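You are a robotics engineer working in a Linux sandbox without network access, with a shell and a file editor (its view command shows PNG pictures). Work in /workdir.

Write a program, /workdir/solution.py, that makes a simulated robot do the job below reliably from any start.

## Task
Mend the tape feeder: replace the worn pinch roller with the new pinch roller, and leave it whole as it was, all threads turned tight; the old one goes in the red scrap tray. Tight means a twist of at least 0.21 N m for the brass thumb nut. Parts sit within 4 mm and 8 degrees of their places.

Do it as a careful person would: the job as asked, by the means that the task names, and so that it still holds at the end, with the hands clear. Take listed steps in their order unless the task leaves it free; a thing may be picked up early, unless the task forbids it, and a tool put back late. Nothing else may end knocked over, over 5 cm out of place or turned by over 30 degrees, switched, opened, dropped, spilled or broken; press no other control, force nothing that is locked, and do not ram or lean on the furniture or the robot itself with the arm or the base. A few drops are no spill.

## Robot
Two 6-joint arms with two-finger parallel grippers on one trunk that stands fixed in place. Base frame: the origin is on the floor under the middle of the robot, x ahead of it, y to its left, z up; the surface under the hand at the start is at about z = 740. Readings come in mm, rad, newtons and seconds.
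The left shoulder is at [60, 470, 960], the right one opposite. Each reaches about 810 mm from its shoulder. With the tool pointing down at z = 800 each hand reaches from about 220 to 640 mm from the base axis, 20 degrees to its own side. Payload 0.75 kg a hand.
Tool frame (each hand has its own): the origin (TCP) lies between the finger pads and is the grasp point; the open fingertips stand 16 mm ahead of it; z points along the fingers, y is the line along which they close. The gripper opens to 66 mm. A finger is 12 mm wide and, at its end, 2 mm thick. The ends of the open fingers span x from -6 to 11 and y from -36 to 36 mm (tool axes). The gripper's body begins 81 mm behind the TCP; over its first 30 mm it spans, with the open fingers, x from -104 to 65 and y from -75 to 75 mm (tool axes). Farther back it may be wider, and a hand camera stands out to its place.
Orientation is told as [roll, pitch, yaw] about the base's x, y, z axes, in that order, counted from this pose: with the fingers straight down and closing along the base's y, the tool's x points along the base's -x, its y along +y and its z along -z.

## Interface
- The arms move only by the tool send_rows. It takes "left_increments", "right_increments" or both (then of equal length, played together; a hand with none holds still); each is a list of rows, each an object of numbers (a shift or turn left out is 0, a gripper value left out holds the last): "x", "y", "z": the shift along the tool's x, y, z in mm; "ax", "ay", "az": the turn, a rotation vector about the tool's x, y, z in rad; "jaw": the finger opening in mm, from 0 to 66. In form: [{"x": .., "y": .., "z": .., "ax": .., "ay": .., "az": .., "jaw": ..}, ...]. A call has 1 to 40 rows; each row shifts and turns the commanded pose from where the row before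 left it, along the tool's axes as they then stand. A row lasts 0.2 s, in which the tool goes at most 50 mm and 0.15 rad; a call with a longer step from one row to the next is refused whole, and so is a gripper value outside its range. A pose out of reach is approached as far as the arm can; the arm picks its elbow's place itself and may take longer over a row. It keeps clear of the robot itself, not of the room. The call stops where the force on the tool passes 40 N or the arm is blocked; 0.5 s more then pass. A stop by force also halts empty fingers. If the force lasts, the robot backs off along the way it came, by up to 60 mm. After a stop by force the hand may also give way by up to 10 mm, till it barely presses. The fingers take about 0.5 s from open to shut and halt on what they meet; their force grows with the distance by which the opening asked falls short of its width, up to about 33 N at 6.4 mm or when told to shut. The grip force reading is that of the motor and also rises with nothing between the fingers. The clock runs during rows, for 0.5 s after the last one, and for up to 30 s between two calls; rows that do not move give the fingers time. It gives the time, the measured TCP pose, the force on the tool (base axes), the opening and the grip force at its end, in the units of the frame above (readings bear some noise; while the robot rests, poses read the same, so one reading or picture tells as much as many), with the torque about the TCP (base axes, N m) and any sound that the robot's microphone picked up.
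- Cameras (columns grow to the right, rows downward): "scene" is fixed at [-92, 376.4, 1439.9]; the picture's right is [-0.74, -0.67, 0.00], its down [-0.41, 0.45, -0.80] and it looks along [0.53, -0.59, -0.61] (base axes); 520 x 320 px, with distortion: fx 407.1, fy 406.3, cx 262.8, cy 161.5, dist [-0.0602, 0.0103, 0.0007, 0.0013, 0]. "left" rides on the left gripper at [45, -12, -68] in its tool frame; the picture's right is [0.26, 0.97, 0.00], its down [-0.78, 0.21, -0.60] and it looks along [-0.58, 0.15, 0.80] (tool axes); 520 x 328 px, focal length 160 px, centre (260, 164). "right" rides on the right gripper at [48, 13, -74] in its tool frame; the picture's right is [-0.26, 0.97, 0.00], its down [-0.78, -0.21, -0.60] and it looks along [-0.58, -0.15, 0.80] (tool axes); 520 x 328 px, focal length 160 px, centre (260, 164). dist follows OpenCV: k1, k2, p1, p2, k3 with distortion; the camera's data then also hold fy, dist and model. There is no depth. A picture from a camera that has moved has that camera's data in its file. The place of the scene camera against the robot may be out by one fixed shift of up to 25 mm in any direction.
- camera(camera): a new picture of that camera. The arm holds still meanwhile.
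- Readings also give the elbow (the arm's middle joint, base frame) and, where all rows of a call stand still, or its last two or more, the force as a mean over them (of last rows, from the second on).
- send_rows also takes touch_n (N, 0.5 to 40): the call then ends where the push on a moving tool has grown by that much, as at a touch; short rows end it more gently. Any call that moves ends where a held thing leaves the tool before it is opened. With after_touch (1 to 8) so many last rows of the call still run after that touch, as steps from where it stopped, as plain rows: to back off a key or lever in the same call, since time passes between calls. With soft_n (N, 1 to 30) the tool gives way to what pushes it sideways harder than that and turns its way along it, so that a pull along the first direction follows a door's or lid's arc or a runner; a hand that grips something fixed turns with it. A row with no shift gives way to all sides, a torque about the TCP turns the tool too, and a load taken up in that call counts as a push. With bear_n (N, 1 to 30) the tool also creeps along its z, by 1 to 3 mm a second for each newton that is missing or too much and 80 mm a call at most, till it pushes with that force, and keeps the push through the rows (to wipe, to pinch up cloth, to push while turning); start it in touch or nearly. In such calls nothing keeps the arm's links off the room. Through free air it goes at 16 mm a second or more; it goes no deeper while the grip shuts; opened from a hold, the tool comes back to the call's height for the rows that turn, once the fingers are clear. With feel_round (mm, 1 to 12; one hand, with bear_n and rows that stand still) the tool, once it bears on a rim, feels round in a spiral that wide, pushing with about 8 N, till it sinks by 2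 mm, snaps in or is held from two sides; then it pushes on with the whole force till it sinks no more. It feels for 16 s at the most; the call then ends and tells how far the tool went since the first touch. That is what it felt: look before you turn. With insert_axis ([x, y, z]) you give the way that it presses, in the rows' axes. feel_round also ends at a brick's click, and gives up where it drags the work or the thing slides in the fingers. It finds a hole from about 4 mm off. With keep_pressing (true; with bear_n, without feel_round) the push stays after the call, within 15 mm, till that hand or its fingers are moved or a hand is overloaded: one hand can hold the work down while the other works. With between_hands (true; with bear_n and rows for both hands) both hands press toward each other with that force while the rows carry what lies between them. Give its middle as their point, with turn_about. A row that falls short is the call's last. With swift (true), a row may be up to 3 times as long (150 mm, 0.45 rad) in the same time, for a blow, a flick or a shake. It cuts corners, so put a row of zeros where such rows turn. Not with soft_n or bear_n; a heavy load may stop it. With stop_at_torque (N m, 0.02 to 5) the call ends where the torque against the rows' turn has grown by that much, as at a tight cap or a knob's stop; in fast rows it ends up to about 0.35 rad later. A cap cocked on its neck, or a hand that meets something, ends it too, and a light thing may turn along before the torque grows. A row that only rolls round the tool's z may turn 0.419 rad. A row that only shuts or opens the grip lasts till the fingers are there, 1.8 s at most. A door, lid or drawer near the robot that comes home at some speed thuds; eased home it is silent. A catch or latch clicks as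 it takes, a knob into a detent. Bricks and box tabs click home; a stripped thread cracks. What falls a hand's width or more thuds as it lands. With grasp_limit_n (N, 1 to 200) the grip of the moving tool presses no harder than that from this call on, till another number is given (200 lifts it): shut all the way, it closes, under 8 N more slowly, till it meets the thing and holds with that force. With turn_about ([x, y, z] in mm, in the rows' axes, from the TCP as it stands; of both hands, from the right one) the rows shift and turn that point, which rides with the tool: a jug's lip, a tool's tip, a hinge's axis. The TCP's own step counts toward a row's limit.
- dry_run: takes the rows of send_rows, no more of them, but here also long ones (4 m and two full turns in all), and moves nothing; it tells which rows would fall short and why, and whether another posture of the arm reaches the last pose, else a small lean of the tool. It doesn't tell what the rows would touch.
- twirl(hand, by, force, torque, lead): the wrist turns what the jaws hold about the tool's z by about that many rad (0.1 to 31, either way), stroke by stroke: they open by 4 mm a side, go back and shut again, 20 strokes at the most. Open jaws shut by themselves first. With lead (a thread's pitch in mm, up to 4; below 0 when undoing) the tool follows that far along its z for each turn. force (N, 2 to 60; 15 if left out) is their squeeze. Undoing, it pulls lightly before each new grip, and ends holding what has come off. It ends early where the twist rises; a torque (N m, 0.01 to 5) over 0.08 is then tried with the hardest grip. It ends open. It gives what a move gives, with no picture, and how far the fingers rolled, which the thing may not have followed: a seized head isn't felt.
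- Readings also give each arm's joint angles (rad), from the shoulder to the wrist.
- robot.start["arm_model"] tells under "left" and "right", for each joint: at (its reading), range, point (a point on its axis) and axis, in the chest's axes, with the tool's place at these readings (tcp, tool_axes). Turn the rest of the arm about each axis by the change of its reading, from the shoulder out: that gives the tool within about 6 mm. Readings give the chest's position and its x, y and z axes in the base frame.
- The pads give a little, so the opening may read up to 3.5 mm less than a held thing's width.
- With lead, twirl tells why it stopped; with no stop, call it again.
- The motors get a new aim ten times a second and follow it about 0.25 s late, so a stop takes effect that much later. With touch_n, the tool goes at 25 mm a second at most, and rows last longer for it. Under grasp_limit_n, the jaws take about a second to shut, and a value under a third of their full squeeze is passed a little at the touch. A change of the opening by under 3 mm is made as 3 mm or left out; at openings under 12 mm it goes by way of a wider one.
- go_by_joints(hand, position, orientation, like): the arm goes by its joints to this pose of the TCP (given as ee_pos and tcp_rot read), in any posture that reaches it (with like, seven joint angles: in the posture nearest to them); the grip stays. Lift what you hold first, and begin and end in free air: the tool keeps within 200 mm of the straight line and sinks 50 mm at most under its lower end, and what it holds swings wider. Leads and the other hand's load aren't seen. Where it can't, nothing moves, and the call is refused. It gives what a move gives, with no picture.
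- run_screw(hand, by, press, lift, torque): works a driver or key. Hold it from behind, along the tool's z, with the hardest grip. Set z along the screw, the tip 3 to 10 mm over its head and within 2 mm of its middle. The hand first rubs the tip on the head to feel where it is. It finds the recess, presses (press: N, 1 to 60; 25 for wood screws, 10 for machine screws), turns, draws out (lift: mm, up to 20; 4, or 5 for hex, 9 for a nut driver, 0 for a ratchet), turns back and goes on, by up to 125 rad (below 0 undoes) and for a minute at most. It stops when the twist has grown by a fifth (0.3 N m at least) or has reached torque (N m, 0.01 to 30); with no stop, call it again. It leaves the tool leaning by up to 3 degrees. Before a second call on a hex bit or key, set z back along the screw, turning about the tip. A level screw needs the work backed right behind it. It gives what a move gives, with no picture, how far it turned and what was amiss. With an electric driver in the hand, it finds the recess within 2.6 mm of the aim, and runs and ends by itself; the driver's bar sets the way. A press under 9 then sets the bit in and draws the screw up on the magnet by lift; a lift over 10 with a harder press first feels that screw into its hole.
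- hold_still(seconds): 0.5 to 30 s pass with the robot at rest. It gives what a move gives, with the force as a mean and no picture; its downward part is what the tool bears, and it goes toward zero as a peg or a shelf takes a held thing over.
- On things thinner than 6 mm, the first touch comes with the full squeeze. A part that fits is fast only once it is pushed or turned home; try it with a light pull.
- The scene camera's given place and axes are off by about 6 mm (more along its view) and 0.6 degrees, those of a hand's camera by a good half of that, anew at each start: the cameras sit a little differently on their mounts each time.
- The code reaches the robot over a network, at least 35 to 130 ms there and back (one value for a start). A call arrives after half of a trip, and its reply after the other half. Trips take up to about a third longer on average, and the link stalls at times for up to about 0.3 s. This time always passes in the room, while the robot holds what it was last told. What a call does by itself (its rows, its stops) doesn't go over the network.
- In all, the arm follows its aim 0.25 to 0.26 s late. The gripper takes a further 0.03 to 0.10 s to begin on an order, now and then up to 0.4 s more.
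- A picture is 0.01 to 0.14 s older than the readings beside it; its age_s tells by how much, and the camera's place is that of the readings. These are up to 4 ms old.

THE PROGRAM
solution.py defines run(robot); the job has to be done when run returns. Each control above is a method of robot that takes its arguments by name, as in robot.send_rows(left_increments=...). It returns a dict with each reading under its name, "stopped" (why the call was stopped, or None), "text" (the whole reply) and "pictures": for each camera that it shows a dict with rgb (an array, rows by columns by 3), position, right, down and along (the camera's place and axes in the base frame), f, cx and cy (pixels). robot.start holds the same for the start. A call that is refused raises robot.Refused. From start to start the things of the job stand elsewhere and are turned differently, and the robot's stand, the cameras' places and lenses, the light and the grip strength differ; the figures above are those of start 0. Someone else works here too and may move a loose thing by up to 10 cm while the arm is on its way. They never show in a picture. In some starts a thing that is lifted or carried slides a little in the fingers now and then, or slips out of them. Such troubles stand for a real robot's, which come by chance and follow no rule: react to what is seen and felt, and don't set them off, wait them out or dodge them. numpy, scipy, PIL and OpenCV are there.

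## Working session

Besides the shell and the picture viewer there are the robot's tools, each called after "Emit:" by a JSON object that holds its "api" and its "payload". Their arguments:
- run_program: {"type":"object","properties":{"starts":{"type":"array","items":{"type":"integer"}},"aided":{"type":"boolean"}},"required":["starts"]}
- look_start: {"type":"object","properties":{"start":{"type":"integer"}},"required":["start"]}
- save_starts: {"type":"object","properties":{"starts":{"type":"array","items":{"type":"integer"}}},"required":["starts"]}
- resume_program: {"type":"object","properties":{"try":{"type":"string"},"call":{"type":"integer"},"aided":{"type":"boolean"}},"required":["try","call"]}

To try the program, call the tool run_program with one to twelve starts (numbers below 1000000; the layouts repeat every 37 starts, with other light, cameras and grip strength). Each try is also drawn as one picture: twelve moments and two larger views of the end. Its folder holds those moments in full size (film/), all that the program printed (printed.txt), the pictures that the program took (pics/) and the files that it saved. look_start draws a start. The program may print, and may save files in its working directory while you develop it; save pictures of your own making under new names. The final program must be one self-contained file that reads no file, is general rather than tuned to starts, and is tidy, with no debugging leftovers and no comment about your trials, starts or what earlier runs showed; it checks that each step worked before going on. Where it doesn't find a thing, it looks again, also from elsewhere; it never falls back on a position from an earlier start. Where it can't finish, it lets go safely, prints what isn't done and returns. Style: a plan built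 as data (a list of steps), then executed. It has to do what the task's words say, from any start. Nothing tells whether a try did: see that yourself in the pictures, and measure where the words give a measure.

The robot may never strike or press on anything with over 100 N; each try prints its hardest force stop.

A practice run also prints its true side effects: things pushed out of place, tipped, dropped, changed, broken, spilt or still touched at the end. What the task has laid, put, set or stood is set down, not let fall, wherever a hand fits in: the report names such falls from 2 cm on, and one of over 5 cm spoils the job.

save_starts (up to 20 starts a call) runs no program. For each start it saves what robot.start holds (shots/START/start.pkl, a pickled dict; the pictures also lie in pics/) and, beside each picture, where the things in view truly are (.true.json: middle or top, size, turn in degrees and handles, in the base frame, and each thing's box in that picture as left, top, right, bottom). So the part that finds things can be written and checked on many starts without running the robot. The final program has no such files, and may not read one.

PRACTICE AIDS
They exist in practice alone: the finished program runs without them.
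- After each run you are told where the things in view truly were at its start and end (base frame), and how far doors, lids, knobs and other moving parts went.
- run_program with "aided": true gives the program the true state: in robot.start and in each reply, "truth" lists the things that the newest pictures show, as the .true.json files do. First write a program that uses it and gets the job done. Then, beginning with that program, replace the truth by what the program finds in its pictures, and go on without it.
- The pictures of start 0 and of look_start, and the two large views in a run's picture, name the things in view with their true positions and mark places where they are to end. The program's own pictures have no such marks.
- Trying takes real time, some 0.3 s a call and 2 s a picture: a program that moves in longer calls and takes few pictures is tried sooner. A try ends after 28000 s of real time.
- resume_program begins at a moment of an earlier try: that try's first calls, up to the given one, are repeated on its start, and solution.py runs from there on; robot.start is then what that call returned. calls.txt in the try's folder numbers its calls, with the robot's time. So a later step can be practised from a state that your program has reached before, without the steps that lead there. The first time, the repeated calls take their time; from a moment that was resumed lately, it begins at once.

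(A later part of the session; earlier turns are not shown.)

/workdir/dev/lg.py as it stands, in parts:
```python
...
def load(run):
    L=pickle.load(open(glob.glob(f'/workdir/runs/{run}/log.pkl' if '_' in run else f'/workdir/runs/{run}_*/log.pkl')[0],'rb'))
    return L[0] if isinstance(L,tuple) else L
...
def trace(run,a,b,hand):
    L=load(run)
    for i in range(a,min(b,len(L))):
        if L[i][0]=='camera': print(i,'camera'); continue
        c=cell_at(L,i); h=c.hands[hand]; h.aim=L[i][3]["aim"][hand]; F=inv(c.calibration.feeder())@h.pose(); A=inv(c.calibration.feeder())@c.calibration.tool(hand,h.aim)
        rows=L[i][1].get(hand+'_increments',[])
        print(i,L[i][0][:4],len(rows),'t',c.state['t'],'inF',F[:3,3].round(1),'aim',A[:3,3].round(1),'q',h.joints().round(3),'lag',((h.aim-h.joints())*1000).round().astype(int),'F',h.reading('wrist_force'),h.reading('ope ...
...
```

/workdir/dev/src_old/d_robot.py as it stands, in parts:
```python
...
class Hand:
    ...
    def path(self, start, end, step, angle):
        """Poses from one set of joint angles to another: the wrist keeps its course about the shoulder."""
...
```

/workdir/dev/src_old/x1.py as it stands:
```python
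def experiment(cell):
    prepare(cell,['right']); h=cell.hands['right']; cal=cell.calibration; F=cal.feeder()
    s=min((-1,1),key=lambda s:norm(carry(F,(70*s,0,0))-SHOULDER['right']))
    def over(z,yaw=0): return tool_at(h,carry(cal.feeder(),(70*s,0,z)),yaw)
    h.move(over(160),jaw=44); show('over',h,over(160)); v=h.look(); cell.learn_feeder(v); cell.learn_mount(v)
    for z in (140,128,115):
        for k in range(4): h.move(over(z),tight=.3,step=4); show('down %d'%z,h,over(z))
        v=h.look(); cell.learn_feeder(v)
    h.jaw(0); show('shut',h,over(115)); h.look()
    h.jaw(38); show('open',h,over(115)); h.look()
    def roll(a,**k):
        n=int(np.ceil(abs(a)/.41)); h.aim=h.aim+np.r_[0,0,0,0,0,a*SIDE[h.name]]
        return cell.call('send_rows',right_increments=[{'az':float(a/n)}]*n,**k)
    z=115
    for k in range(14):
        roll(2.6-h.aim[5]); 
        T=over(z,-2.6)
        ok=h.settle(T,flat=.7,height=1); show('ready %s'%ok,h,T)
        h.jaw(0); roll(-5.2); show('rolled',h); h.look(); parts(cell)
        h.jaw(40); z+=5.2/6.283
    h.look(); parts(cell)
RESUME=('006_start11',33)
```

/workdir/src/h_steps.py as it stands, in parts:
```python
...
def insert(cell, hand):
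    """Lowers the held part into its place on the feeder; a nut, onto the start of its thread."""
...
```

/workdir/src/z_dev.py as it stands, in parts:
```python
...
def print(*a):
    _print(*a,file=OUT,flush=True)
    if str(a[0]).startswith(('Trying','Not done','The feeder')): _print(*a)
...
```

```bash
cd /workdir/runs/016_start0; sed -n 702,830p out.txt | cut -c1-300
```

```text
==== MARK 9 call 506 t 712.7
  STEP screw the second thumb nut tight
  WAY thumb nut right lean 7 direct
  travel r t 718.1 inF [ -27.8 -407.7   80.6] miss [ 5.1 -0.2  0.9] [-0.  -0.4  0.1] lag [ 0 -9 15 -2 -2 11] q6 0.10 F [1.5, -0.8, 3.4] [0.02, 0.18, -0.01] jaw 45.4 0.1
  [pic 100 call 508 right]
     truth [369.0, -23.0, 794.0] -174.0 [('new pinch', [-0.1, -1.0, 66.0], 6.0, 1), ('pressure ', [1.1, 0.9, 86.0], -175.0, 0), ('brass thu', [34.5, 404.6, 6.0], 96.0, 0), ('brass thu', [70.3, -0.4, 103.0], 151.0, 0), ('worn pinc', [13.4, 241.9, 22.0], 179.0, 0)]
     fit 2 share 0.86 [-1.7  1.4 -1.2] [-0.2 -0.5 -0.8]
  [pic 101 call 510 right]
     truth [369.0, -23.0, 794.0] -174.0 [('new pinch', [-0.1, -1.0, 66.0], 6.0, 1), ('pressure ', [1.1, 0.9, 86.0], -175.0, 0), ('brass thu', [34.5, 404.6, 6.0], 96.0, 0), ('brass thu', [70.3, -0.4, 103.0], 151.0, 0), ('worn pinc', [13.4, 241.9, 22.0], 179.0, 0)]
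     fit 2 share 0.90 [ 0.   0.6 -0.5] [-0.2 -0.5 -0.2]
  settle r t 726.2 inF [ -33.7 -405.2   21.7] miss [ 0.7 -0.2 -1.4] [-0.3  0.   0.5] lag [  6 -12  17   1  -3  10] q6 0.16 F [1.0, 0.5, 2.8] [0.01, 0.17, -0.05] jaw 45.4 0.2
  settle r t 727.2 inF [ -35.5 -404.6   17.1] miss [-1.1  0.3 -1. ] [ 0.2  0.6 -0.2] lag [  3 -13  16 -10 -11  25] q6 0.14 F [-1.7, 0.8, 3.1] [-0.01, 0.14, -0.02] jaw 45.4 0.0
  lift True r t 730.8 inF [ -31.  -404.2   24.4] miss [0. 0. 0.] [0. 0. 0.] lag [  2 -46  19  -7  -3  20] q6 0.13 F [5.5, 2.6, -5.6] [-0.06, 0.02, 0.04] jaw 26.6 33.1
  [pic 102 call 522 right]
     truth [369.0, -23.0, 794.0] -174.0 [('new pinch', [-0.1, -1.0, 66.0], 6.0, 1), ('pressure ', [1.1, 0.9, 86.0], -175.0, 0), ('brass thu', [30.4, 404.0, 13.0], 97.0, 1), ('brass thu', [70.3, -0.4, 103.0], 151.0, 0), ('worn pinc', [13.4, 241.9, 22.0], 179.0, 0)]
     fit 2 share 1.00 [ 0.  -0.2 -0.3] [-0.6 -0.1 -0. ]
     grip True [-0.6 -0.2 13.2] z axis [-0.11  0.01 -0.99]
  travel r t 735.7 inF [ 68.7   0.9 164.7] miss [0.7 0.9 2.7] [-0.1 -0.5  0.5] lag [  5 -16  -5  -2   1  18] q6 0.78 F [-10.0, -12.7, -2.9] [0.06, -0.13, 0.02] jaw 26.6 32.7
  [pic 103 call 524 right]
     truth [369.0, -23.0, 794.0] -174.0 [('new pinch', [-0.1, -1.0, 66.0], 6.0, 1), ('pressure ', [1.1, 0.9, 86.0], -175.0, 0), ('brass thu', [-70.5, -0.6, 152.0], 103.0, 1), ('brass thu', [70.3, -0.4, 103.0], 151.0, 0), ('worn pinc', [13.4, 241.9, 22.0], 179.0, 0)]
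     fit 2 share 0.94 [ 0.3 -0.2 -0.4] [-0.2 -0.3 -0.1]
     grip True [-0.9 -0.4 13.6] z axis [-0.1   0.02 -0.99]
     fit 21 share 0.74 [-0.7 -0.7 -0. ] [ 0.2  0.2 -0.2]
  settle r t 739.3 inF [ 68.    0.8 135.9] miss [0.2 0.7 1.4] [ 0.1 -0.2  0. ] lag [ -2 -62  14   4  -7  11] q6 0.79 F [11.7, 13.7, -0.7] [-0.16, 0.06, -0.04] jaw 26.6 33.3
  [pic 104 call 528 right]
     truth [369.0, -23.0, 794.0] -174.0 [('new pinch', [-0.1, -1.0, 66.0], 6.0, 1), ('pressure ', [1.1, 0.9, 86.0], -175.0, 0), ('brass thu', [-69.4, 0.3, 123.0], 102.0, 1), ('brass thu', [70.3, -0.4, 103.0], 151.0, 0), ('worn pinc', [13.4, 241.9, 22.0], 179.0, 0)]
     fit 2 share 0.94 [ 0.   0.  -0.1] [ 0.2 -0.1 -0.1]
     grip True [-0.9 -0.3 13.7] z axis [-0.1   0.01 -0.99]
     fit 21 share 0.77 [-0.2  0.2  0.2] [0.3 0.2 0.1]
  settle r t 740.5 inF [ 67.8   0.1 129.4] miss [ 0.1 -0.  -0.7] [ 0.1 -0.   0.2] lag [ -1 -14   7   2  -1   6] q6 0.78 F [0.4, 2.2, 2.2] [-0.08, 0.15, -0.06] jaw 26.6 33.1
      step r t 741.5 inF [ 68.3   0.3 127.4] miss [ 0.5  0.3 -0. ] [-0.  -0.   0.2] lag [  8 -17  14  -6  -5  14] q6 0.78 F [2.4, 2.5, 3.1] [-0.15, 0.15, 0.02] jaw 26.6 32.6
      step r t 742.5 inF [ 67.4   0.7 126.6] miss [-0.3  0.6  1.2] [-0.  -0.3  0.2] lag [  5 -59   6  -1  -1  11] q6 0.79 F [11.7, 13.7, 0.1] [-0.18, 0.1, -0.01] jaw 26.6 33.0
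      step r t 743.8 inF [ 68.    0.2 123.3] miss [ 0.3  0.1 -0.2] [ 0.  -0.2  0. ] lag [ -2 -14   6   4   1  10] q6 0.79 F [0.8, 2.3, 1.9] [-0.15, 0.02, 0.03] jaw 26.6 33.0
      step r t 744.6 inF [ 68.4   0.1 121.4] miss [ 0.7  0.1 -0.1] [ 0.  -0.2  0. ] lag [ -1 -15   8   4  -1  10] q6 0.79 F [2.3, 2.2, 4.7] [-0.4, 0.09, 0.0] jaw 26.6 33.2
      step r t 745.4 inF [ 68.4   0.1 121.4] miss [0.7 0.1 1.8] [ 0.  -0.2  0. ] lag [ -1 -13  12   4  -6  10] q6 0.79 F [-1.2, 0.7, 7.0] [-0.44, 0.1, -0.04] jaw 26.6 33.2
  lower r t 745.4 inF [ 68.4   0.1 121.4] miss [0.7 0.1 1.8] [ 0.  -0.2  0. ] lag [ -1 -13  12   4  -6  10] q6 0.79 F [-1.2, 0.7, 7.0] [-0.44, 0.1, -0.04] jaw 26.6 33.2
  [pic 105 call 537 right]
     truth [369.0, -23.0, 794.0] -175.0 [('new pinch', [-0.1, -1.0, 66.0], 5.0, 1), ('pressure ', [1.1, 0.9, 86.0], -175.0, 0), ('brass thu', [-69.3, 0.0, 109.0], 102.0, 0), ('brass thu', [70.3, 0.9, 103.0], 151.0, 0), ('worn pinc', [9.1, 242.1, 22.0], 179.0, 0)]
     fit 23 share 0.78 [0.1 0.1 0.1] [0.1 0.1 0. ]
     fit 2 share 0.97 [ 0.2  0.2 -0.2] [-0.4 -0.7  0. ]
     seen thumb nut [0.2 0.2 5.8] True
  travel r t 750.4 inF [ 71.2   0.8 174.8] miss [1.1 0.9 2.7] [ 0.3 -0.3 -0.1] lag [ -1 -16   0   3   0   3] q6 0.00 F [-11.5, -11.6, -2.7] [0.08, -0.13, -0.01] jaw 44.6 0.2
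  [pic 106 call 539 right]
     truth [369.0, -23.0, 794.0] -175.0 [('new pinch', [-0.1, -1.0, 66.0], 5.0, 1), ('pressure ', [1.1, 0.9, 86.0], -175.0, 0), ('brass thu', [-69.3, 0.0, 109.0], 102.0, 0), ('brass thu', [70.3, 0.9, 103.0], 151.0, 0), ('worn pinc', [9.1, 242.1, 22.0], 179.0, 0)]
     fit 23 share 0.75 [ 0.2  0.1 -0.2] [ 0.2  0.1 -0. ]
  [pic 107 call 541 right]
     truth [369.0, -23.0, 794.0] -175.0 [('new pinch', [-0.1, -1.0, 66.0], 5.0, 1), ('pressure ', [1.1, 0.9, 86.0], -175.0, 0), ('brass thu', [-69.3, 0.0, 109.0], 102.0, 0), ('brass thu', [70.3, 0.9, 103.0], 151.0, 0), ('worn pinc', [9.1, 242.1, 22.0], 179.0, 0)]
     fit 23 share 0.71 [-0.3  0.   0.1] [0.2 0.3 0. ]
     fit 2 share 0.84 [ 0.5  0.1 -0.6] [ 0.   0.1 -0.2]
     seen thumb nut [0.5 0.1 5.2] True
  strokes lean 0 sweep 2.87
  settle r t 762.0 inF [ 70.4  -0.  121.1] miss [ 0.4  0.  -0.5] [-0.2  0.1 -0. ] lag [ -3 -26  21   4 -13  11] q6 -2.87 F [-11.7, -13.3, -1.9] [0.1, -0.11, 0.01] jaw 44.6 0.0
  turn -2.87>2.87 h 4.92 twist 0.00 r t 766.6 inF [ 72.9   1.3 128.6] miss [0. 0. 0.] [0. 0. 0.] lag [  2 -34  17   0  -8  21] q6 2.86 F [-8.5, -10.6, -1.5] [0.11, -0.09, 0.0] jaw 26.3 33.2
  [pic 108 call 550 right]
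     truth [369.0, -23.0, 794.0] -175.0 [('new pinch', [0.0, 0.0, 66.0], 5.0, 1), ('pressure ', [1.1, 0.9, 86.0], -175.0, 0), ('brass thu', [-76.3, -0.3, 111.0], 126.0, 41), ('brass thu', [70.3, 0.9, 103.0], 151.0, 0), ('worn pinc', [9.1, 242.1, 22.0], 179.0, 0)]
     fit 23 share 0.65 [-0.3  0.1 -0.2] [ 0.3  0.2 -0. ]
     fit 2 share 0.22 [-1.5 -0.3  0.9] [ 0.  -0.2  0.1]
Trying to screw the second thumb nut tight: the thumb nut is not in its place.
==== MARK 9 recover 550 call 550 t 770.8
  travel r t 778.0 inF [ -96.1 -384.9  318.1] miss [ 5.1 -0.1 -1.9] [ 0.4 -0.7  0.3] lag [  4 -39   5   0  18  24] q6 -0.05 F [6.4, 2.2, 1.9] [-0.01, -0.19, 0.05] jaw 40.3 0.0
  travel l t 779.0 inF [-63.1 460.7 333.1] miss [ 0.1 -0.5  3.1] [-0.3 -0.8 -0. ] lag [  1 -22   2   2   3  -2] q6 -0.11 F [6.3, -1.1, 3.5] [0.04, -0.21, 0.0] jaw 65.9 0.1
  [pic 109 call 553 left]
     truth [369.0, -23.0, 794.0] -175.0 [('new pinch', [0.0, 0.0, 66.0], 5.0, 1), ('pressure ', [1.1, 0.9, 86.0], -175.0, 0), ('brass thu', [-76.3, -0.3, 111.0], 126.0, 41), ('brass thu', [70.3, 0.9, 103.0], 151.0, 0), ('worn pinc', [9.1, 242.1, 22.0], 179.0, 0)]
  travel l t 781.0 inF [ 90.8 463.6 331.1] miss [-0.5  0.5  1.1] [-0.  -0.6 -0.1] lag [ -3   2 -18   0  10   1] q6 -0.51 F [-7.3, 0.5, -4.5] [0.03, -0.21, 0.0] jaw 65.9 0.1
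  [pic 110 call 555 left]
     truth [369.0, -23.0, 794.0] -175.0 [('new pinch', [0.0, 0.0, 66.0], 5.0, 1), ('pressure ', [1.1, 0.9, 86.0], -175.0, 0), ('brass thu', [-76.3, -0.3, 111.0], 126.0, 41), ('brass thu', [70.3, 0.9, 103.0], 151.0, 0), ('worn pinc', [9.1, 242.1, 22.0], 179.0, 0)]
  travel l t 783.4 inF [ 33.1 216.2 333.6] miss [-1.1  0.   3.6] [-0.2 -0.3 -0. ] lag [ -1 -41   0   0  -8   0] q6 0.29 F [8.3, -6.3, 3.4] [0.11, 0.15, -0.07] jaw 65.9 0.1
  [pic 111 call 557 left]
     truth [369.0, -23.0, 794.0] -175.0 [('new pinch', [0.0, 0.0, 66.0], 5.0, 1), ('pressure ', [1.1, 0.9, 86.0], -175.0, 0), ('brass thu', [-76.3, -0.3, 111.0], 126.0, 41), ('brass thu', [70.3, 0.9, 103.0], 151.0, 0), ('worn pinc', [9.1, 242.1, 22.0], 179.0, 0)]
  travel l t 785.3 inF [-30.7 220.6 330.9] miss [0.9 0.2 0.9] [-0.2 -0.5  0.4] lag [  2  -3 -13   2   7  -8] q6 -0.10 F [-5.8, 7.3, -4.3] [-0.1, -0.16, 0.01] jaw 65.9 0.0
  [pic 112 call 559 left]
     truth [369.0, -23.0, 794.0] -175.0 [('new pinch', [0.0, 0.0, 66.0], 5.0, 1), ('pressure ', [1.1, 0.9, 86.0], -175.0, 0), ('brass thu', [-76.3, -0.3, 111.0], 126.0, 41), ('brass thu', [70.3, 0.9, 103.0], 151.0, 0), ('worn pinc', [9.1, 242.1, 22.0], 179.0, 0)]
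  travel l t 786.8 inF [-61.5 260.5 333.9] miss [-0.6 -0.   3.9] [-0.4 -0.5  0.1] lag [ -6 -34   2   5  -6  -2] q6 0.20 F [6.5, -5.1, 3.4] [0.16, 0.13, -0.01] jaw 65.9 0.1
  [pic 113 call 561 left]
     truth [369.0, -23.0, 794.0] -175.0 [('new pinch', [0.0, 0.0, 66.0], 5.0, 1), ('pressure ', [1.1, 0.9, 86.0], -175.0, 0), ('brass thu', [-76.3, -0.3, 111.0], 126.0, 41), ('brass thu', [70.3, 0.9, 103.0], 151.0, 0), ('worn pinc', [9.1, 242.1, 22.0], 179.0, 0)]
  travel l t 789.1 inF [-32.4 450.2 323.7] miss [-1.2 -2.6  3.7] [-0.1 -0.7  0.1] lag [-16 -24   2   5  -7 -15] q6 -0.01 F [6.1, -2.2, 3.8] [-0.04, 0.21, -0.01] jaw 65.9 0.1
  travel r t 790.5 inF [-103.1 -358.1  328.4] miss [ 3.  -1.5 -1.6] [-0.3 -0.3  0.4] lag [ 11 -36   4  -2   7  25] q6 0.36 F [6.3, 0.8, 4.4] [-0.01, 0.2, 0.04] jaw 65.9 0.0
  [pic 114 call 564 right]
     truth [369.0, -23.0, 794.0] -175.0 [('new pinch', [0.0, 0.0, 66.0], 5.0, 1), ('pressure ', [1.1, 0.9, 86.0], -175.0, 0), ('brass thu', [-76.3, -0.3, 111.0], 126.0, 41), ('brass thu', [70.3, 0.9, 103.0], 151.0, 0), ('worn pinc', [9.1, 242.1, 22.0], 179.0, 0)]
  travel r t 792.2 inF [  22.8 -366.2  327.3] miss [ 2.5  0.8 -2.7] [ 0.1 -0.7 -0.1] lag [ -4 -10 -13   3  17   2] q6 -0.07 F [-9.2, -2.1, -5.1] [0.0, -0.13, -0.02] jaw 65.9 0.0
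  [pic 115 call 566 right]
     truth [369.0, -23.0, 794.0] -175.0 [('new pinch', [0.0, 0.0, 66.0], 5.0, 1), ('pressure ', [1.1, 0.9, 86.0], -175.0, 0), ('brass thu', [-76.3, -0.3, 111.0], 126.0, 41), ('brass thu', [70.3, 0.9, 103.0], 151.0, 0), ('worn pinc', [9.1, 242.1, 22.0], 179.0, 0)]
  travel r t 794.3 inF [  12.6 -180.4  330.4] miss [ 1.1 -0.3  0.4] [ 0.2 -0.2  0.3] lag [  8 -43   5   0   1  14] q6 -0.10 F [7.8, 5.6, 3.9] [-0.1, 0.09, -0.04] jaw 65.9 0.0
  [pic 116 call 568 right]
     truth [369.0, -23.0, 794.0] -175.0 [('new pinch', [0.0, 0.0, 66.0], 5.0, 1), ('pressure ', [1.1, 0.9, 86.0], -175.0, 0), ('brass thu', [-76.3, -0.3, 111.0], 126.0, 41), ('brass thu', [70.3, 0.9, 103.0], 151.0, 0), ('worn pinc', [9.1, 242.1, 22.0], 179.0, 0)]
  travel r t 796.0 inF [ -86.1 -179.7  329. ] miss [ 3.9 -0.4 -1. ] [ 0.4 -1.1 -0. ] lag [  9  -6 -11   3  17   8] q6 -0.21 F [-4.8, -6.2, -4.0] [0.14, -0.08, -0.01] jaw 65.9 0.1
  [pic 117 call 570 right]
     truth [369.0, -23.0, 794.0] -175.0 [('new pinch', [0.0, 0.0, 66.0], 5.0, 1), ('pressure ', [1.1, 0.9, 86.0], -175.0, 0), ('brass thu', [-76.3, -0.3, 111.0], 126.0, 41), ('brass thu', [70.3, 0.9, 103.0], 151.0, 0), ('worn pinc', [9.1, 242.1, 22.0], 179.0, 0)]
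  travel r t 798.2 inF [ -46.1 -134.   329.1] miss [ 0.2 -1.6 -0.9] [-0.1  0.1  0.3] lag [  8  -8 -13   3  -1  19] q6 0.64 F [-6.2, -5.8, -4.0] [-0.17, 0.09, 0.02] jaw 65.9 0.1
  [pic 118 call 572 right]
     truth [369.0, -23.0, 794.0] -175.0 [('new pinch', [0.0, 0.0, 66.0], 5.0, 1), ('pressure ', [1.1, 0.9, 86.0], -175.0, 0), ('brass thu', [-76.3, -0.3, 111.0], 126.0, 41), ('brass thu', [70.3, 0.9, 103.0], 151.0, 0), ('worn pinc', [9.1, 242.1, 22.0], 179.0, 0)]
     search blue [('0.55', (368, -28, 740, 7)), ('0.17', (368, -108, 740, 172)), ('0.16', (288, -32, 740, 0))]
     fit 21 share 0.60 [ 1.7 -0.2  0.7] [-0.6  0.  -2.9]
  travel r t 804.3 inF [-20.9 -24.3 174.7] miss [-1.7 -1.4 -0.3] [ 0.1  0.  -0.3] lag [  4  -5 -21   2   5   0] q6 -0.03 F [-5.6, -8.8, -1.0] [-0.14, 0.1, 0.02] jaw 65.9 0.0
  [pic 119 call 574 right]
     truth [369.0, -23.0, 794.0] -175.0 [('new pinch', [0.0, 0.0, 66.0], 5.0, 1), ('pressure ', [1.1, 0.9, 86.0], -175.0, 0), ('brass thu', [-76.3, -0.3, 111.0], 126.0, 41), ('brass thu', [70.3, 0.9, 103.0], 151.0, 0), ('worn pinc', [9.1, 242.1, 22.0], 179.0, 0)]
     fit 21 share 0.67 [-0.8  0.6 -0.6] [0.7 0.1 0.1]
     fit 2 share 0.43 [ 3.4 -1.   4.9] [ 2.8  1.3 -0.2]
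     fit 2 share 0.43 [ 1.6 -1.6  1.9] [ 3.3  0.8 -0.1]
  travel r t 808.0 inF [-13.4 -14.3 174.8] miss [-0.7  1.  -0.2] [ 0.4 -0.1  0.2] lag [  3 -11 -12   1   6   6] q6 -1.44 F [-4.8, -8.0, -0.6] [-0.06, 0.05, 0.0] jaw 65.9 0.1
  [pic 120 call 576 right]
     truth [369.0, -23.0, 794.0] -175.0 [('new pinch', [0.0, 0.0, 66.0], 5.0, 1), ('pressure ', [1.1, 0.9, 86.0], -175.0, 0), ('brass thu', [-76.3, -0.3, 111.0], 126.0, 41), ('brass thu', [70.3, 0.9, 103.0], 151.0, 0), ('worn pinc', [9.1, 242.1, 22.0], 179.0, 0)]
     fit 21 share 0.64 [-0.1 -1.4 -1.4] [-0.3  0.1 -0.1]
     fit 2 share 0.37 [6.3 1.5 3.3] [-0.2  0.   0.2]
     fit 2 share 0.38 [ 4.3 -1.6  2.6] [3.  0.5 0.1]
  travel r t 814.2 inF [ -7.8 -15.  181. ] miss [4.9 0.8 6. ] [ 0.7 -1.   0.3] lag [  1 -48  -3   1   1  18] q6 1.36 F [0.8, 2.2, -2.2] [-0.09, 0.02, 0.02] jaw 65.9 0.2
  [pic 121 call 578 right]
     truth [369.0, -23.0, 794.0] -175.0 [('new pinch', [0.0, 0.0, 66.0], 5.0, 1), ('pressure ', [1.1, 0.9, 86.0], -175.0, 0), ('brass thu', [-76.3, -0.3, 111.0], 126.0, 41), ('brass thu', [70.3, 0.9, 103.0], 151.0, 0), ('worn pinc', [9.1, 242.1, 22.0], 179.0, 0)]
     fit 21 share 0.74 [0.4 0.6 0.2] [-0.1  0.1  0. ]
     fit 2 share 0.68 [4.8 0.8 4.6] [-0.7 -0.2 -0. ]
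     seen thumb nut [4.8 0.8 7.6] False
     search paper [('0.63', (548, -204, 740, 87))]
     search red [('0.75', (376, -272, 740, 0))]
     search wood [('0.80', (476, 144, 740, 90))]
  MAP {'first nut': (300, -34, 843, 5), 'second nut': (444, -21, 851, 5), 'bridge': (369, -28, 832, 5), 'worn roller': (376, -269, 762, -1), 'new roller': (369, -28, 806, 5), 'tray': (376, -272, 740, 0), 'rest': (476, 144, 740, 90), 'leaflet': (624, -208, 740, -93), 'frame': (369, -28, 740, 5)}
  WAY thumb nut right lean 7 direct
  travel r t 822.1 inF [ 76.6   1.4 185.9] miss [2.3 1.5 1.5] [ 0.4 -0.2  0. ] lag [ -1 -26  18   1 -11   7] q6 -0.04 F [-1.7, -1.7, 0.4] [-0.16, 0.05, 0.01] jaw 45.0 0.0
  [pic 122 call 580 right]
     truth [369.0, -23.0, 794.0] -175.0 [('new pinch', [0.0, 0.0, 66.0], 5.0, 1), ('pressure ', [1.1, 0.9, 86.0], -175.0, 0), ('brass thu', [-76.3, -0.3, 111.0], 126.0, 41), ('brass thu', [70.3, 0.9, 103.0], 151.0, 0), ('worn pinc', [9.1, 242.1, 22.0], 179.0, 0)]
     fit 2 share 0.45 [ 1.1 -0.9  0. ] [ 0.2 -0.   0.2]
Trying to screw the second thumb nut tight: the thumb nut is not where it was.
==== MARK 9 recover 580 call 580 t 822.1
  travel r t 826.5 inF [ -95.5 -386.4  319.4] miss [ 5.4 -1.1 -0.6] [-0.2 -0.9  0.1] lag [  0 -39  10   1  14  15] q6 -0.04 F [5.8, 1.7, 2.6] [0.01, -0.17, -0.02] jaw 45.0 0.0
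  travel l t 828.1 inF [-49.8 462.1 333.4] miss [-1.  -0.9  3.4] [-0.1 -0.6 -0.1] lag [-10 -22   3   5  -9  -2] q6 0.42 F [5.7, -1.3, 3.5] [-0.01, 0.21, -0.05] jaw 65.9 0.1
  [pic 123 call 583 left]
     truth [369.0, -23.0, 794.0] -175.0 [('new pinch', [0.0, 0.0, 66.0], 5.0, 1), ('pressure ', [1.1, 0.9, 86.0], -175.0, 0), ('brass thu', [-76.3, -0.3, 111.0], 126.0, 41), ('brass thu', [70.3, 0.9, 103.0], 151.0, 0), ('worn pinc', [9.1, 242.1, 22.0], 179.0, 0)]
  travel l t 830.1 inF [ 35.2 447.  331.5] miss [-1.6 -0.4  1.5] [-0.1 -0.6  0.4] lag [ -5   6 -19   2   6 -10] q6 -0.18 F [-6.9, 0.5, -3.4] [-0.05, -0.15, 0.0] jaw 65.9 0.1
  [pic 124 call 585 left]
     truth [369.0, -23.0, 794.0] -175.0 [('new pinch', [0.0, 0.0, 66.0], 5.0, 1), ('pressure ', [1.1, 0.9, 86.0], -175.0, 0), ('brass thu', [-76.3, -0.3, 111.0], 126.0, 41), ('brass thu', [70.3, 0.9, 103.0], 151.0, 0), ('worn pinc', [9.1, 242.1, 22.0], 179.0, 0)]
```

```bash
cd /workdir/runs/016_start4; ls pics | head -3; ls; python3 - <<'E'
import sys; sys.path.insert(0,'/workdir/dev')
from lg import *
L=load('016_start4')
cams=[i for i,e in enumerate(L) if e[0]=='camera']
import re
txt=open('/workdir/runs/016_start4/out.txt').read().split('\n')
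for l in txt[457:494]:
    if 'pic' in l: print(l)
E
```

```text
000_left.json
000_left.png
000_right.json
calls.txt
film
film.png
log.pkl
out.txt
pics
printed.txt
solution.py
  [pic 73 call 359 left]
  [pic 74 call 361 left]
  [pic 75 call 363 left]
  [pic 76 call 365 left]
  [pic 77 call 367 left]
  [pic 78 call 370 right]
  [pic 79 call 372 right]
  [pic 80 call 374 right]
  [pic 81 call 376 right]
  [pic 82 call 378 right]
```

```bash
cd /workdir; python3 - <<'E'
import sys; sys.path.insert(0,'/workdir/dev')
from lg import *
trace('016_start0',536,551,'right')
L=load('016_start0')
for i in range(541,550):
    print(i,L[i][3]['play']['right'].round(4).tolist() if L[i][3] else None)
    print('   ',[{k:round(v,2) for k,v in r.items() if abs(v)>.004} for r in L[i][1].get('right_increments',[])][:4])
E
cat src/x1.py
```

```text
536 send 5 t 748.1 inF [ 70.2   0.7 160.9] aim [ 70.4   4.7 197.1] q [ 0.9   0.86  0.74 -0.04  1.41  0.78] lag [  3 -55 -14   5  10   2] F [-0.1, -1.5, -4.0] 44.6 
537 camera
538 send 7 t 750.4 inF [ 71.2   0.8 174.8] aim [ 71.7   1.3 184.4] q [0.87 0.95 0.52 0.03 1.58 0.  ] lag [ -1 -16   0   3   0   3] F [-11.5, -11.6, -2.7] 44.6 
539 camera
540 send 22 t 755.7 inF [ 71.9   1.9 141.9] aim [ 72.8   2.7 154.5] q [ 0.87  1.01  0.51  0.03  1.57 -2.87] lag [ -1 -18  -6   2   7   6] F [-9.5, -10.8, -1.8] 44.6 
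541 camera
542 send 3 t 757.1 inF [ 70.7   0.2 123.9] aim [ 73.    2.8 156.3] q [ 0.87  1.    0.58  0.03  1.51 -2.87] lag [ -1 -61  11   4  -4   8] F [13.5, 15.9, -0.2] 44.6 
543 send 2 t 758.1 inF [ 69.5  -0.6 119.3] aim [ 70.4   0.2 127.8] q [ 0.87  1.01  0.59  0.03  1.51 -2.87] lag [ -1 -17   4   3  -2  11] F [-10.2, -11.2, -0.4] 44.6 
544 send 2 t 759.0 inF [ 71.9   0.7 126.9] aim [ 74.8   4.6 161.7] q [ 0.87  1.    0.57  0.03  1.51 -2.87] lag [  0 -60   2   4  -3  12] F [7.7, 9.2, -1.5] 44.6 
545 send 2 t 760.0 inF [ 67.4   1.5 115.4] aim [ 67.    4.3 129.1] q [ 0.88  1.01  0.6   0.03  1.5  -2.87] lag [  3 -19  -9   3  11  11] F [5.3, 6.3, 2.8] 44.6 
546 send 2 t 761.0 inF [ 71.3   3.9 132. ] aim [ 74.8   4.5 160. ] q [ 0.88  1.    0.56  0.03  1.52 -2.87] lag [ -5 -59  23   5 -15  10] F [3.5, 3.2, -1.9] 44.6 
547 send 2 t 762.0 inF [ 70.4  -0.  121.1] aim [ 71.7  -0.4 130. ] q [ 0.87  1.01  0.57  0.03  1.52 -2.87] lag [ -3 -26  21   4 -13  11] F [-11.7, -13.3, -1.9] 44.6 
548 send 17 t 766.6 inF [ 72.9   1.3 128.6] aim [ 73.1   2.9 143.3] q [0.87 1.01 0.55 0.03 1.53 2.86] lag [  2 -34  17   0  -8  21] F [-8.5, -10.6, -1.5] 26.3 
549 send 17 t 770.8 inF [ 74.9   2.  129.6] aim [ 75.4   4.  150.9] q [ 0.87  1.01  0.54  0.02  1.53 -2.88] lag [  1 -41  10   2  -2   1] F [3.9, 4.1, 0.3] 40.3 
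550 camera
541 [[0.0017, -0.0095, 0.002, -0.0031, 0.0016, 0.0095], [0.0048, -0.0093, 0.0072, -0.0005, -0.0025, 0.0056]]
    []
542 [[0.0017, -0.0095, 0.002, -0.0031, 0.0016, 0.0095], [0.0048, -0.0093, 0.0072, -0.0005, -0.0025, 0.0056]]
    [{'x': 2.87, 'y': -1.51, 'z': -21.74, 'ax': 0.01, 'ay': 0.04}, {'x': -1.73, 'y': 0.81, 'z': 9.81, 'ay': -0.0}, {'x': -1.68, 'y': 0.8, 'z': 9.81, 'ay': -0.0}]
543 [[0.0017, -0.008, 0.002, -0.0031, 0.001, 0.0095], [0.0048, -0.0093, 0.0072, -0.0005, -0.0025, 0.0056]]
    [{'x': -5.37, 'y': 2.36, 'z': 25.7, 'ax': -0.01, 'ay': -0.04}, {'x': -0.39, 'y': 0.15, 'z': 2.62, 'az': 0.01}]
544 [[0.0017, -0.008, 0.002, -0.0031, 0.0021, 0.0095], [0.0048, -0.01, 0.0044, -0.0001, -0.0025, 0.0057]]
    [{'x': 6.31, 'y': -2.81, 'z': -29.73, 'ax': 0.02, 'ay': 0.05}, {'x': 1.06, 'y': -0.45, 'z': -4.13, 'ay': 0.01}]
545 [[0.0017, -0.0068, 0.005, -0.0031, 0.0021, 0.0095], [0.0048, -0.01, 0.0044, -0.0001, -0.0055, 0.0057]]
    [{'x': -6.65, 'y': -0.94, 'z': 25.39, 'ax': -0.01, 'ay': -0.04, 'az': -0.0}, {'x': -3.21, 'y': -0.73, 'z': 7.06, 'ay': -0.01}]
546 [[0.0017, -0.0068, 0.005, -0.0031, 0.0051, 0.0095], [0.0018, -0.01, 0.0014, 0.0002, -0.0055, 0.0057]]
    [{'x': 4.28, 'y': -0.86, 'z': -23.73, 'ax': 0.01, 'ay': 0.04}, {'x': 4.25, 'y': 3.06, 'z': -7.34, 'ax': 0.0, 'ay': 0.02, 'az': 0.01}]
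547 [[-0.0006, -0.006, 0.008, -0.0031, 0.0051, 0.0095], [0.0018, -0.01, 0.0014, 0.0002, -0.0085, 0.0057]]
    [{'x': -5.19, 'y': 2.32, 'z': 24.48, 'ax': -0.01, 'ay': -0.04}, {'x': -2.49, 'y': 2.26, 'z': 5.27, 'ax': -0.0, 'ay': -0.01}]
548 [[-0.0005, -0.006, 0.008, -0.0031, 0.0021, 0.0095], [0.0018, -0.01, 0.0044, 0.0006, -0.0085, 0.0057]]
    [{'x': 3.28, 'y': -2.85, 'z': -13.25, 'ay': 0.02, 'az': -0.01}, {}, {'az': 0.38}, {'az': 0.38}]
549 [[-0.0005, -0.006, 0.008, -0.0031, 0.0021, 0.0095], [0.0018, -0.01, 0.0044, 0.0006, -0.0085, 0.0057]]
    [{'x': 2.72, 'y': 1.43, 'z': -7.53, 'ax': -0.01, 'ay': 0.01, 'az': -0.01}, {'jaw': 40.0}, {'az': -0.38}, {'az': -0.38}]

def experiment(cell):
    h=cell.hands['right']; np.set_printoptions(precision=0); t=[0]
    def rep(tag):
        q=np.delete(h.reading('joint angles'),2); print(tag,'lag',((h.aim-q)*1000),'q',((q-Q[0])*1000),'dt %.1f'%(cell.state['t']-t[0])); t[0]=cell.state['t']
    def go(a): h.aim=a.copy(); h.anchor()
    Q=[None]
    for place in ((560,-190,900),(430,-120,900)):
        T=h.tool_at(np.array(place,float)); h.travel(h.within_reach(T)); h.anchor(); Q[0]=h.aim.copy(); print('at',h.aim,norm(wrist_of('right',forward('right',h.aim)))); rep('anchored')
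        for j,d in ((4,.003),(2,.003),(1,.006),(0,.002)):
            for k in range(10): go(h.aim+np.eye(6)[j]*d); rep('j%d+'%(j+1))
            for k in range(14): go(h.aim-np.eye(6)[j]*d); rep('j%d-'%(j+1))
        go(Q[0]); rep('home')
        for d in (.3,1,3): go(Q[0]+np.eye(6)[5]*d); rep('roll'); go(Q[0]); rep('home')
```

```bash
cd /workdir/runs; ls -d 01[78]*; grep -v "\[call" 018_*/out.txt | head -120
```

```text
017_start8
018_start8
  travel r t 3.4 inF [ 562. -190.  157.] miss [ 2. -0. -3.] [ 0. -1. -0.] lag [ -2  -4 -25   3  14  -7] q6 0.00 F [-13.9, -7.3, -1.8] [0.04, -0.18, 0.02] jaw 66.1 0.0
at [ 1.  1.  1. -0.  2. -0.] 590.7968585707187
anchored lag [ -3. -13.  -8.   2.   6.  -3.] q [ 3. 13.  8. -2. -6.  3.] dt 4.2
j5+ lag [ -3. -13.  -8.   2.   9.  -3.] q [ 3. 13.  8. -2. -6.  3.] dt 0.7
j5+ lag [ -1. -13. -10.  -1.   5.  -2.] q [ 1. 13. 10.  1.  1.  2.] dt 0.8
j5+ lag [ -1. -15.  -8.  -1.   7.  -2.] q [ 1. 15.  8.  1.  2.  2.] dt 0.8
j5+ lag [ -1. -16.  -0.   1.  -6.  -2.] q [ 1. 16.  0. -1. 18.  2.] dt 0.7
j5+ lag [ -1. -16.   2.   1.  -3.  -2.] q [ 1. 16. -2. -1. 18.  2.] dt 0.8
j5+ lag [ -1. -18.  -3.   1.  -0.  -2.] q [ 1. 18.  3. -1. 18.  2.] dt 0.8
j5+ lag [ -1. -18.  -5.   1.   5.  -2.] q [ 1. 18.  5. -1. 16.  2.] dt 0.7
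j5+ lag [ -1. -18.  -8.   1.   4.  -2.] q [ 1. 18.  8. -1. 20.  2.] dt 0.8
j5+ lag [ -1. -18.  -7.   1.  -0.  -2.] q [ 1. 18.  7. -1. 27.  2.] dt 0.7
j5+ lag [ -1. -18.  -5.   1.   3.  -2.] q [ 1. 18.  5. -1. 27.  2.] dt 0.8
j5- lag [ -1. -18.  -5.   1.  -0.  -2.] q [ 1. 18.  5. -1. 27.  2.] dt 0.8
j5- lag [ -1. -18.  -0.   1.  -6.  -2.] q [ 1. 18.  0. -1. 30.  2.] dt 0.7
j5- lag [ -1. -18.  -7.   1.   1.  -2.] q [ 1. 18.  7. -1. 20.  2.] dt 0.8
j5- lag [ -1. -18.  -7.   1.  -2.  -2.] q [ 1. 18.  7. -1. 20.  2.] dt 0.7
j5- lag [ -1. -18.  -3.   1.  -3.  -2.] q [ 1. 18.  3. -1. 18.  2.] dt 0.8
j5- lag [ -1. -18.  -3.   1.  -6.  -2.] q [ 1. 18.  3. -1. 18.  2.] dt 0.8
j5- lag [ -1. -18.  -3.   1.  -9.  -2.] q [ 1. 18.  3. -1. 18.  2.] dt 0.7
j5- lag [ -1. -23.  14.   1. -14.  -2.] q [  1.  23. -14.  -1.  20.   2.] dt 0.8
j5- lag [ -1. -25.   5.   1.  -5.  -2.] q [ 1. 25. -5. -1.  8.  2.] dt 0.7
j5- lag [ -1. -25.   5.   1.  -8.  -2.] q [ 1. 25. -5. -1.  8.  2.] dt 0.8
j5- lag [ -1. -25.   5.   1.  -9.  -2.] q [ 1. 25. -5. -1.  6.  2.] dt 0.8
j5- lag [ -1. -23.   4.   1. -12.  -2.] q [ 1. 23. -4. -1.  6.  2.] dt 0.7
j5- lag [ -1. -25.  -5.   2.   3.  -2.] q [  1.  25.   5.  -2. -12.   2.] dt 0.8
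j5- lag [ -1. -25.  -7.   2.  -0.  -2.] q [  1.  25.   7.  -2. -12.   2.] dt 0.7
j3+ lag [ -1. -25.  -2.   2.  -0.  -2.] q [  1.  25.   5.  -2. -12.   2.] dt 0.8
j3+ lag [ -1. -25.  -9.   2.   7.  -2.] q [  1.  25.  15.  -2. -19.   2.] dt 0.8
j3+ lag [ -1. -25.  -6.   2.   7.  -2.] q [  1.  25.  15.  -2. -19.   2.] dt 0.7
j3+ lag [ -1. -25.   4.   2.  -6.  -2.] q [ 1. 25.  8. -2. -6.  2.] dt 0.8
j3+ lag [ -1. -25.   8.   2.  -6.  -2.] q [ 1. 25.  7. -2. -6.  2.] dt 0.7
j3+ lag [ -1. -27.  -4.   2.   1.  -2.] q [  1.  27.  22.  -2. -13.   2.] dt 0.8
j3+ lag [ -1. -27.  -3.   2.   3.  -2.] q [  1.  27.  24.  -2. -15.   2.] dt 0.8
j3+ lag [ -1. -27.  -5.   2.   3.  -2.] q [  1.  27.  29.  -2. -15.   2.] dt 0.7
j3+ lag [ -1. -27.  -9.   2.   5.  -2.] q [  1.  27.  36.  -2. -17.   2.] dt 0.8
j3+ lag [ -1. -25.  -5.   2.  -0.  -2.] q [  1.  25.  35.  -2. -12.   2.] dt 0.7
j3- lag [ -1. -25.  -8.   2.  -0.  -2.] q [  1.  25.  35.  -2. -12.   2.] dt 0.8
j3- lag [ -1. -25.   3.   2.  -9.  -2.] q [ 1. 25. 21. -2. -3.  2.] dt 0.8
j3- lag [ -1. -25.  13.   2. -14.  -2.] q [ 1. 25.  8. -2.  2.  2.] dt 0.7
j3- lag [ -1. -25.   8.   2.  -6.  -2.] q [ 1. 25. 10. -2. -6.  2.] dt 0.8
j3- lag [ -1. -25.   8.   2.  -9.  -2.] q [ 1. 25.  7. -2. -3.  2.] dt 0.8
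j3- lag [ -1. -25.   7.   2.  -7.  -2.] q [ 1. 25.  5. -2. -5.  2.] dt 0.7
j3- lag [ -1. -25.   6.   2.  -9.  -2.] q [ 1. 25.  3. -2. -3.  2.] dt 0.8
j3- lag [ -1. -25.   3.   2.  -7.  -2.] q [ 1. 25.  3. -2. -5.  2.] dt 0.7
j3- lag [ -1. -25.  12.   2. -13.  -2.] q [ 1. 25. -9. -2.  1.  2.] dt 0.8
j3- lag [ -1. -25.   2.   2.  -7.  -2.] q [ 1. 25. -2. -2. -5.  2.] dt 0.7
j3- lag [ -1. -23.   9.   2. -13.  -2.] q [  1.  23. -12.  -2.   1.   2.] dt 0.8
j3- lag [ -1. -25.   5.   2.  -7.  -2.] q [  1.  25. -11.  -2.  -5.   2.] dt 0.7
j3- lag [ -1. -25.   2.   2.  -7.  -2.] q [  1.  25. -11.  -2.  -5.   2.] dt 0.8
j3- lag [ -1. -23.  13.   2. -14.  -2.] q [  1.  23. -25.  -2.   2.   2.] dt 0.8
j2+ lag [ -1. -19.  -1.   2.  -0.  -2.] q [  1.  25. -11.  -2. -12.   2.] dt 0.8
j2+ lag [ -1. -13.  -3.   2.   3.  -2.] q [  1.  25.  -9.  -2. -15.   2.] dt 0.7
j2+ lag [-1. -7. -7. -1.  3. -2.] q [  1.  25.  -5.   1. -15.   2.] dt 0.8
j2+ lag [ -1.  -5. -15.   1.  10.  -2.] q [  1.  29.   3.  -1. -22.   2.] dt 0.8
j2+ lag [ -1. -11. -10.   1.   5.  -2.] q [  1.  41.  -2.  -1. -17.   2.] dt 0.7
j2+ lag [ -1. -13.  -5.   1.  -2.  -2.] q [  1.  49.  -7.  -1. -10.   2.] dt 0.8
j2+ lag [-1. -9. -8.  1.  5. -2.] q [  1.  51.  -4.  -1. -17.   2.] dt 0.8
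j2+ lag [ -1. -12.  -3.   2.  -0.  -2.] q [  1.  60.  -9.  -2. -12.   2.] dt 0.8
j2+ lag [-1. -8. -7.  1.  1. -2.] q [  1.  62.  -5.  -1. -13.   2.] dt 0.7
j2+ lag [ -1. -10.  -8.   1.   3.  -2.] q [  1.  70.  -4.  -1. -15.   2.] dt 0.8
j2- lag [ -1. -18.   6.   2.  -9.  -2.] q [  1.  72. -18.  -2.  -3.   2.] dt 0.8
j2- lag [ -1. -26.  -0.   2.  -2.  -2.] q [  1.  74. -12.  -2. -10.   2.] dt 0.7
j2- lag [ -1. -30.  -0.   2.  -7.  -2.] q [  1.  72. -12.  -2.  -5.   2.] dt 0.8
j2- lag [ -1. -36.   6.  -1.  -9.  -2.] q [  1.  72. -18.   1.  -3.   2.] dt 0.8
j2- lag [ -1. -44. -12.   1.   7.  -2.] q [  1.  74.   0.  -1. -19.   2.] dt 0.7
j2- lag [ -1. -48.  -1.   1.  -4.  -2.] q [  1.  72. -11.  -1.  -8.   2.] dt 0.8
j2- lag [ -1. -54.  -0.   1.  -6.  -2.] q [  1.  72. -12.  -1.  -6.   2.] dt 0.8
j2- lag [ -1. -53.   2.   2.  -2.  -2.] q [  1.  65. -14.  -2. -10.   2.] dt 0.8
j2- lag [ -1. -57.   4.   2.  -9.  -2.] q [  1.  63. -16.  -2.  -3.   2.] dt 0.7
j2- lag [ -1. -56.   2.   1.  -4.  -2.] q [  1.  56. -14.  -1.  -8.   2.] dt 0.8
j2- lag [ -1. -52.  -3.   2.  -0.  -2.] q [  1.  46.  -9.  -2. -12.   2.] dt 0.8
j2- lag [ -1. -56.   7.   2. -11.  -2.] q [  1.  44. -19.  -2.  -1.   2.] dt 0.7
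j2- lag [ -1. -52.  -1.   1.  -0.  -2.] q [  1.  34. -11.  -1. -12.   2.] dt 0.8
j2- lag [ -1. -56.  -3.   1.  -4.  -2.] q [ 1. 32. -9. -1. -8.  2.] dt 0.8
j1+ lag [  1. -56.   7.   1. -11.  -2.] q [  1.  32. -19.  -1.  -1.   2.] dt 0.8
j1+ lag [  1. -56.   9.   1. -11.   2.] q [  3.  32. -21.  -1.  -1.  -2.] dt 0.8
j1+ lag [  2. -56.   9.   1.  -9.   2.] q [  4.  32. -21.  -1.  -3.  -2.] dt 0.7
j1+ lag [  2. -56.   7.   1.  -9.   2.] q [  6.  32. -19.  -1.  -3.  -2.] dt 0.8
j1+ lag [  2. -56.   4.   1.  -6.   2.] q [  8.  32. -16.  -1.  -6.  -2.] dt 0.8
j1+ lag [  1. -54.   4.   1.  -6.  -2.] q [ 11.  30. -16.  -1.  -6.   2.] dt 0.7
j1+ lag [  3. -54.   4.   1.  -6.   2.] q [ 11.  30. -16.  -1.  -6.  -2.] dt 0.8
j1+ lag [  1. -54.   4.   1.  -6.   2.] q [ 15.  30. -16.  -1.  -6.  -2.] dt 0.7
j1+ lag [  3. -54.   4.   1.  -6.   2.] q [ 15.  30. -16.  -1.  -6.  -2.] dt 0.8
j1+ lag [  2. -53.   4.   1.  -6.   0.] q [ 18.  29. -16.  -1.  -6.   0.] dt 0.8
j1- lag [  0. -53.   2.   1.  -6.   0.] q [ 18.  29. -14.  -1.  -6.   0.] dt 0.7
j1- lag [ -2. -53.   2.   1.  -6.   0.] q [ 18.  29. -14.  -1.  -6.   0.] dt 0.8
j1- lag [ -3. -51.  -0.   1.  -4.   2.] q [ 17.  27. -12.  -1.  -8.  -2.] dt 0.7
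j1- lag [ -5. -51.  -0.   1.  -4.   2.] q [ 17.  27. -12.  -1.  -8.  -2.] dt 0.8
j1- lag [ -5. -51.   2.   1.  -2.   0.] q [ 15.  27. -14.  -1. -10.   0.] dt 0.8
j1- lag [ -3. -49.  -3.   1.   1.   0.] q [ 11.  25.  -9.  -1. -13.   0.] dt 0.7
j1- lag [ -4. -49.  -5.   1.   1.   0.] q [ 10.  25.  -7.  -1. -13.   0.] dt 0.8
j1- lag [ -4. -49.  -7.   1.   3.   2.] q [  8.  25.  -5.  -1. -15.  -2.] dt 0.7
j1- lag [ -4. -47.  -7.   1.   3.   4.] q [  6.  23.  -5.  -1. -15.  -4.] dt 0.8
j1- lag [ -4. -47.  -7.   1.   3.   2.] q [  4.  23.  -5.  -1. -15.  -2.] dt 0.7
j1- lag [ -5. -47.  -7.   1.   5.   2.] q [  3.  23.  -5.  -1. -17.  -2.] dt 0.8
j1- lag [ -5. -47.  -8.   1.   5.   2.] q [  1.  23.  -4.  -1. -17.  -2.] dt 0.8
j1- lag [ -3. -44.   4.   1.  -6.   2.] q [ -3.  20. -16.  -1.  -6.  -2.] dt 0.7
j1- lag [ -2. -46.   4.   1.  -7.   2.] q [ -6.  22. -16.  -1.  -5.  -2.] dt 0.8
home lag [  1. -23.   2.   1.  -2.   2.] q [-1. 23. -2. -1.  2. -2.] dt 0.8
roll lag [  1. -23.  -0.   1.  -2.   4.] q [ -1.  23.   0.  -1.   2. 296.] dt 1.0
home lag [  1. -23.  -5.   1.   3.  -7.] q [-1. 23.  5. -1. -3.  7.] dt 1.0
roll lag [ -1. -23. -14.   2.  10.   5.] q [  1.  23.  14.  -2. -10. 995.] dt 1.5
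home lag [ -1. -23.  -5.  -1.   1.  -5.] q [ 1. 23.  5.  1. -1.  5.] dt 1.5
roll lag [ -1. -23.  -8.   1.   3.   5.] q [   1.   23.    8.   -1.   -3. 2995.] dt 2.9
home lag [ -1. -23.  -5.   1.  -1.  -5.] q [ 1. 23.  5. -1.  1.  5.] dt 3.0
  travel r t 91.0 inF [ 430. -122.  161.] miss [-0. -2.  1.] [ 0. -0.  0.] lag [  5 -41  -8   3   0   1] q6 -0.01 F [8.5, 7.5, -0.4] [-0.09, 0.15, 0.01] jaw 66.1 0.0
at [ 1.  1.  1.  0.  1. -0.] 527.9268673864681
anchored lag [  2. -42.  -6.   3.  -2.   0.] q [-2. 42.  6. -3.  2.  0.] dt 2.5
j5+ lag [  2. -42.  -6.   3.   1.   0.] q [-2. 42.  6. -3.  2.  0.] dt 0.8
j5+ lag [ -0. -42.  -6.   3.   3.   0.] q [ 0. 42.  6. -3.  3.  0.] dt 0.8
j5+ lag [ -0. -41.  -6.   3.   6.   0.] q [ 0. 41.  6. -3.  3.  0.] dt 0.7
j5+ lag [ -0. -41.  -6.   3.   7.   0.] q [ 0. 41.  6. -3.  5.  0.] dt 0.8
j5+ lag [ -0. -41.  -6.  -2.   3.   0.] q [ 0. 41.  6.  2. 12.  0.] dt 0.7
j5+ lag [ -0. -41.  -6.   0.   1.   0.] q [ 0. 41.  6.  0. 17.  0.] dt 0.8
j5+ lag [ -0. -41.  -6.   1.   4.   0.] q [ 0. 41.  6. -1. 17.  0.] dt 0.7
j5+ lag [ -0. -39.  -6.   1.   7.   0.] q [ 0. 39.  6. -1. 17.  0.] dt 0.8
j5+ lag [ -0. -39.  -5.   0.  -3.   0.] q [ 0. 39.  5.  0. 30.  0.] dt 0.8
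j5+ lag [ -0. -39.  -3.   0.  -3.   0.] q [ 0. 39.  3.  0. 33.  0.] dt 0.7
j5- lag [ -0. -39.  -3.   0.  -6.   0.] q [ 0. 39.  3.  0. 33.  0.] dt 0.8
```

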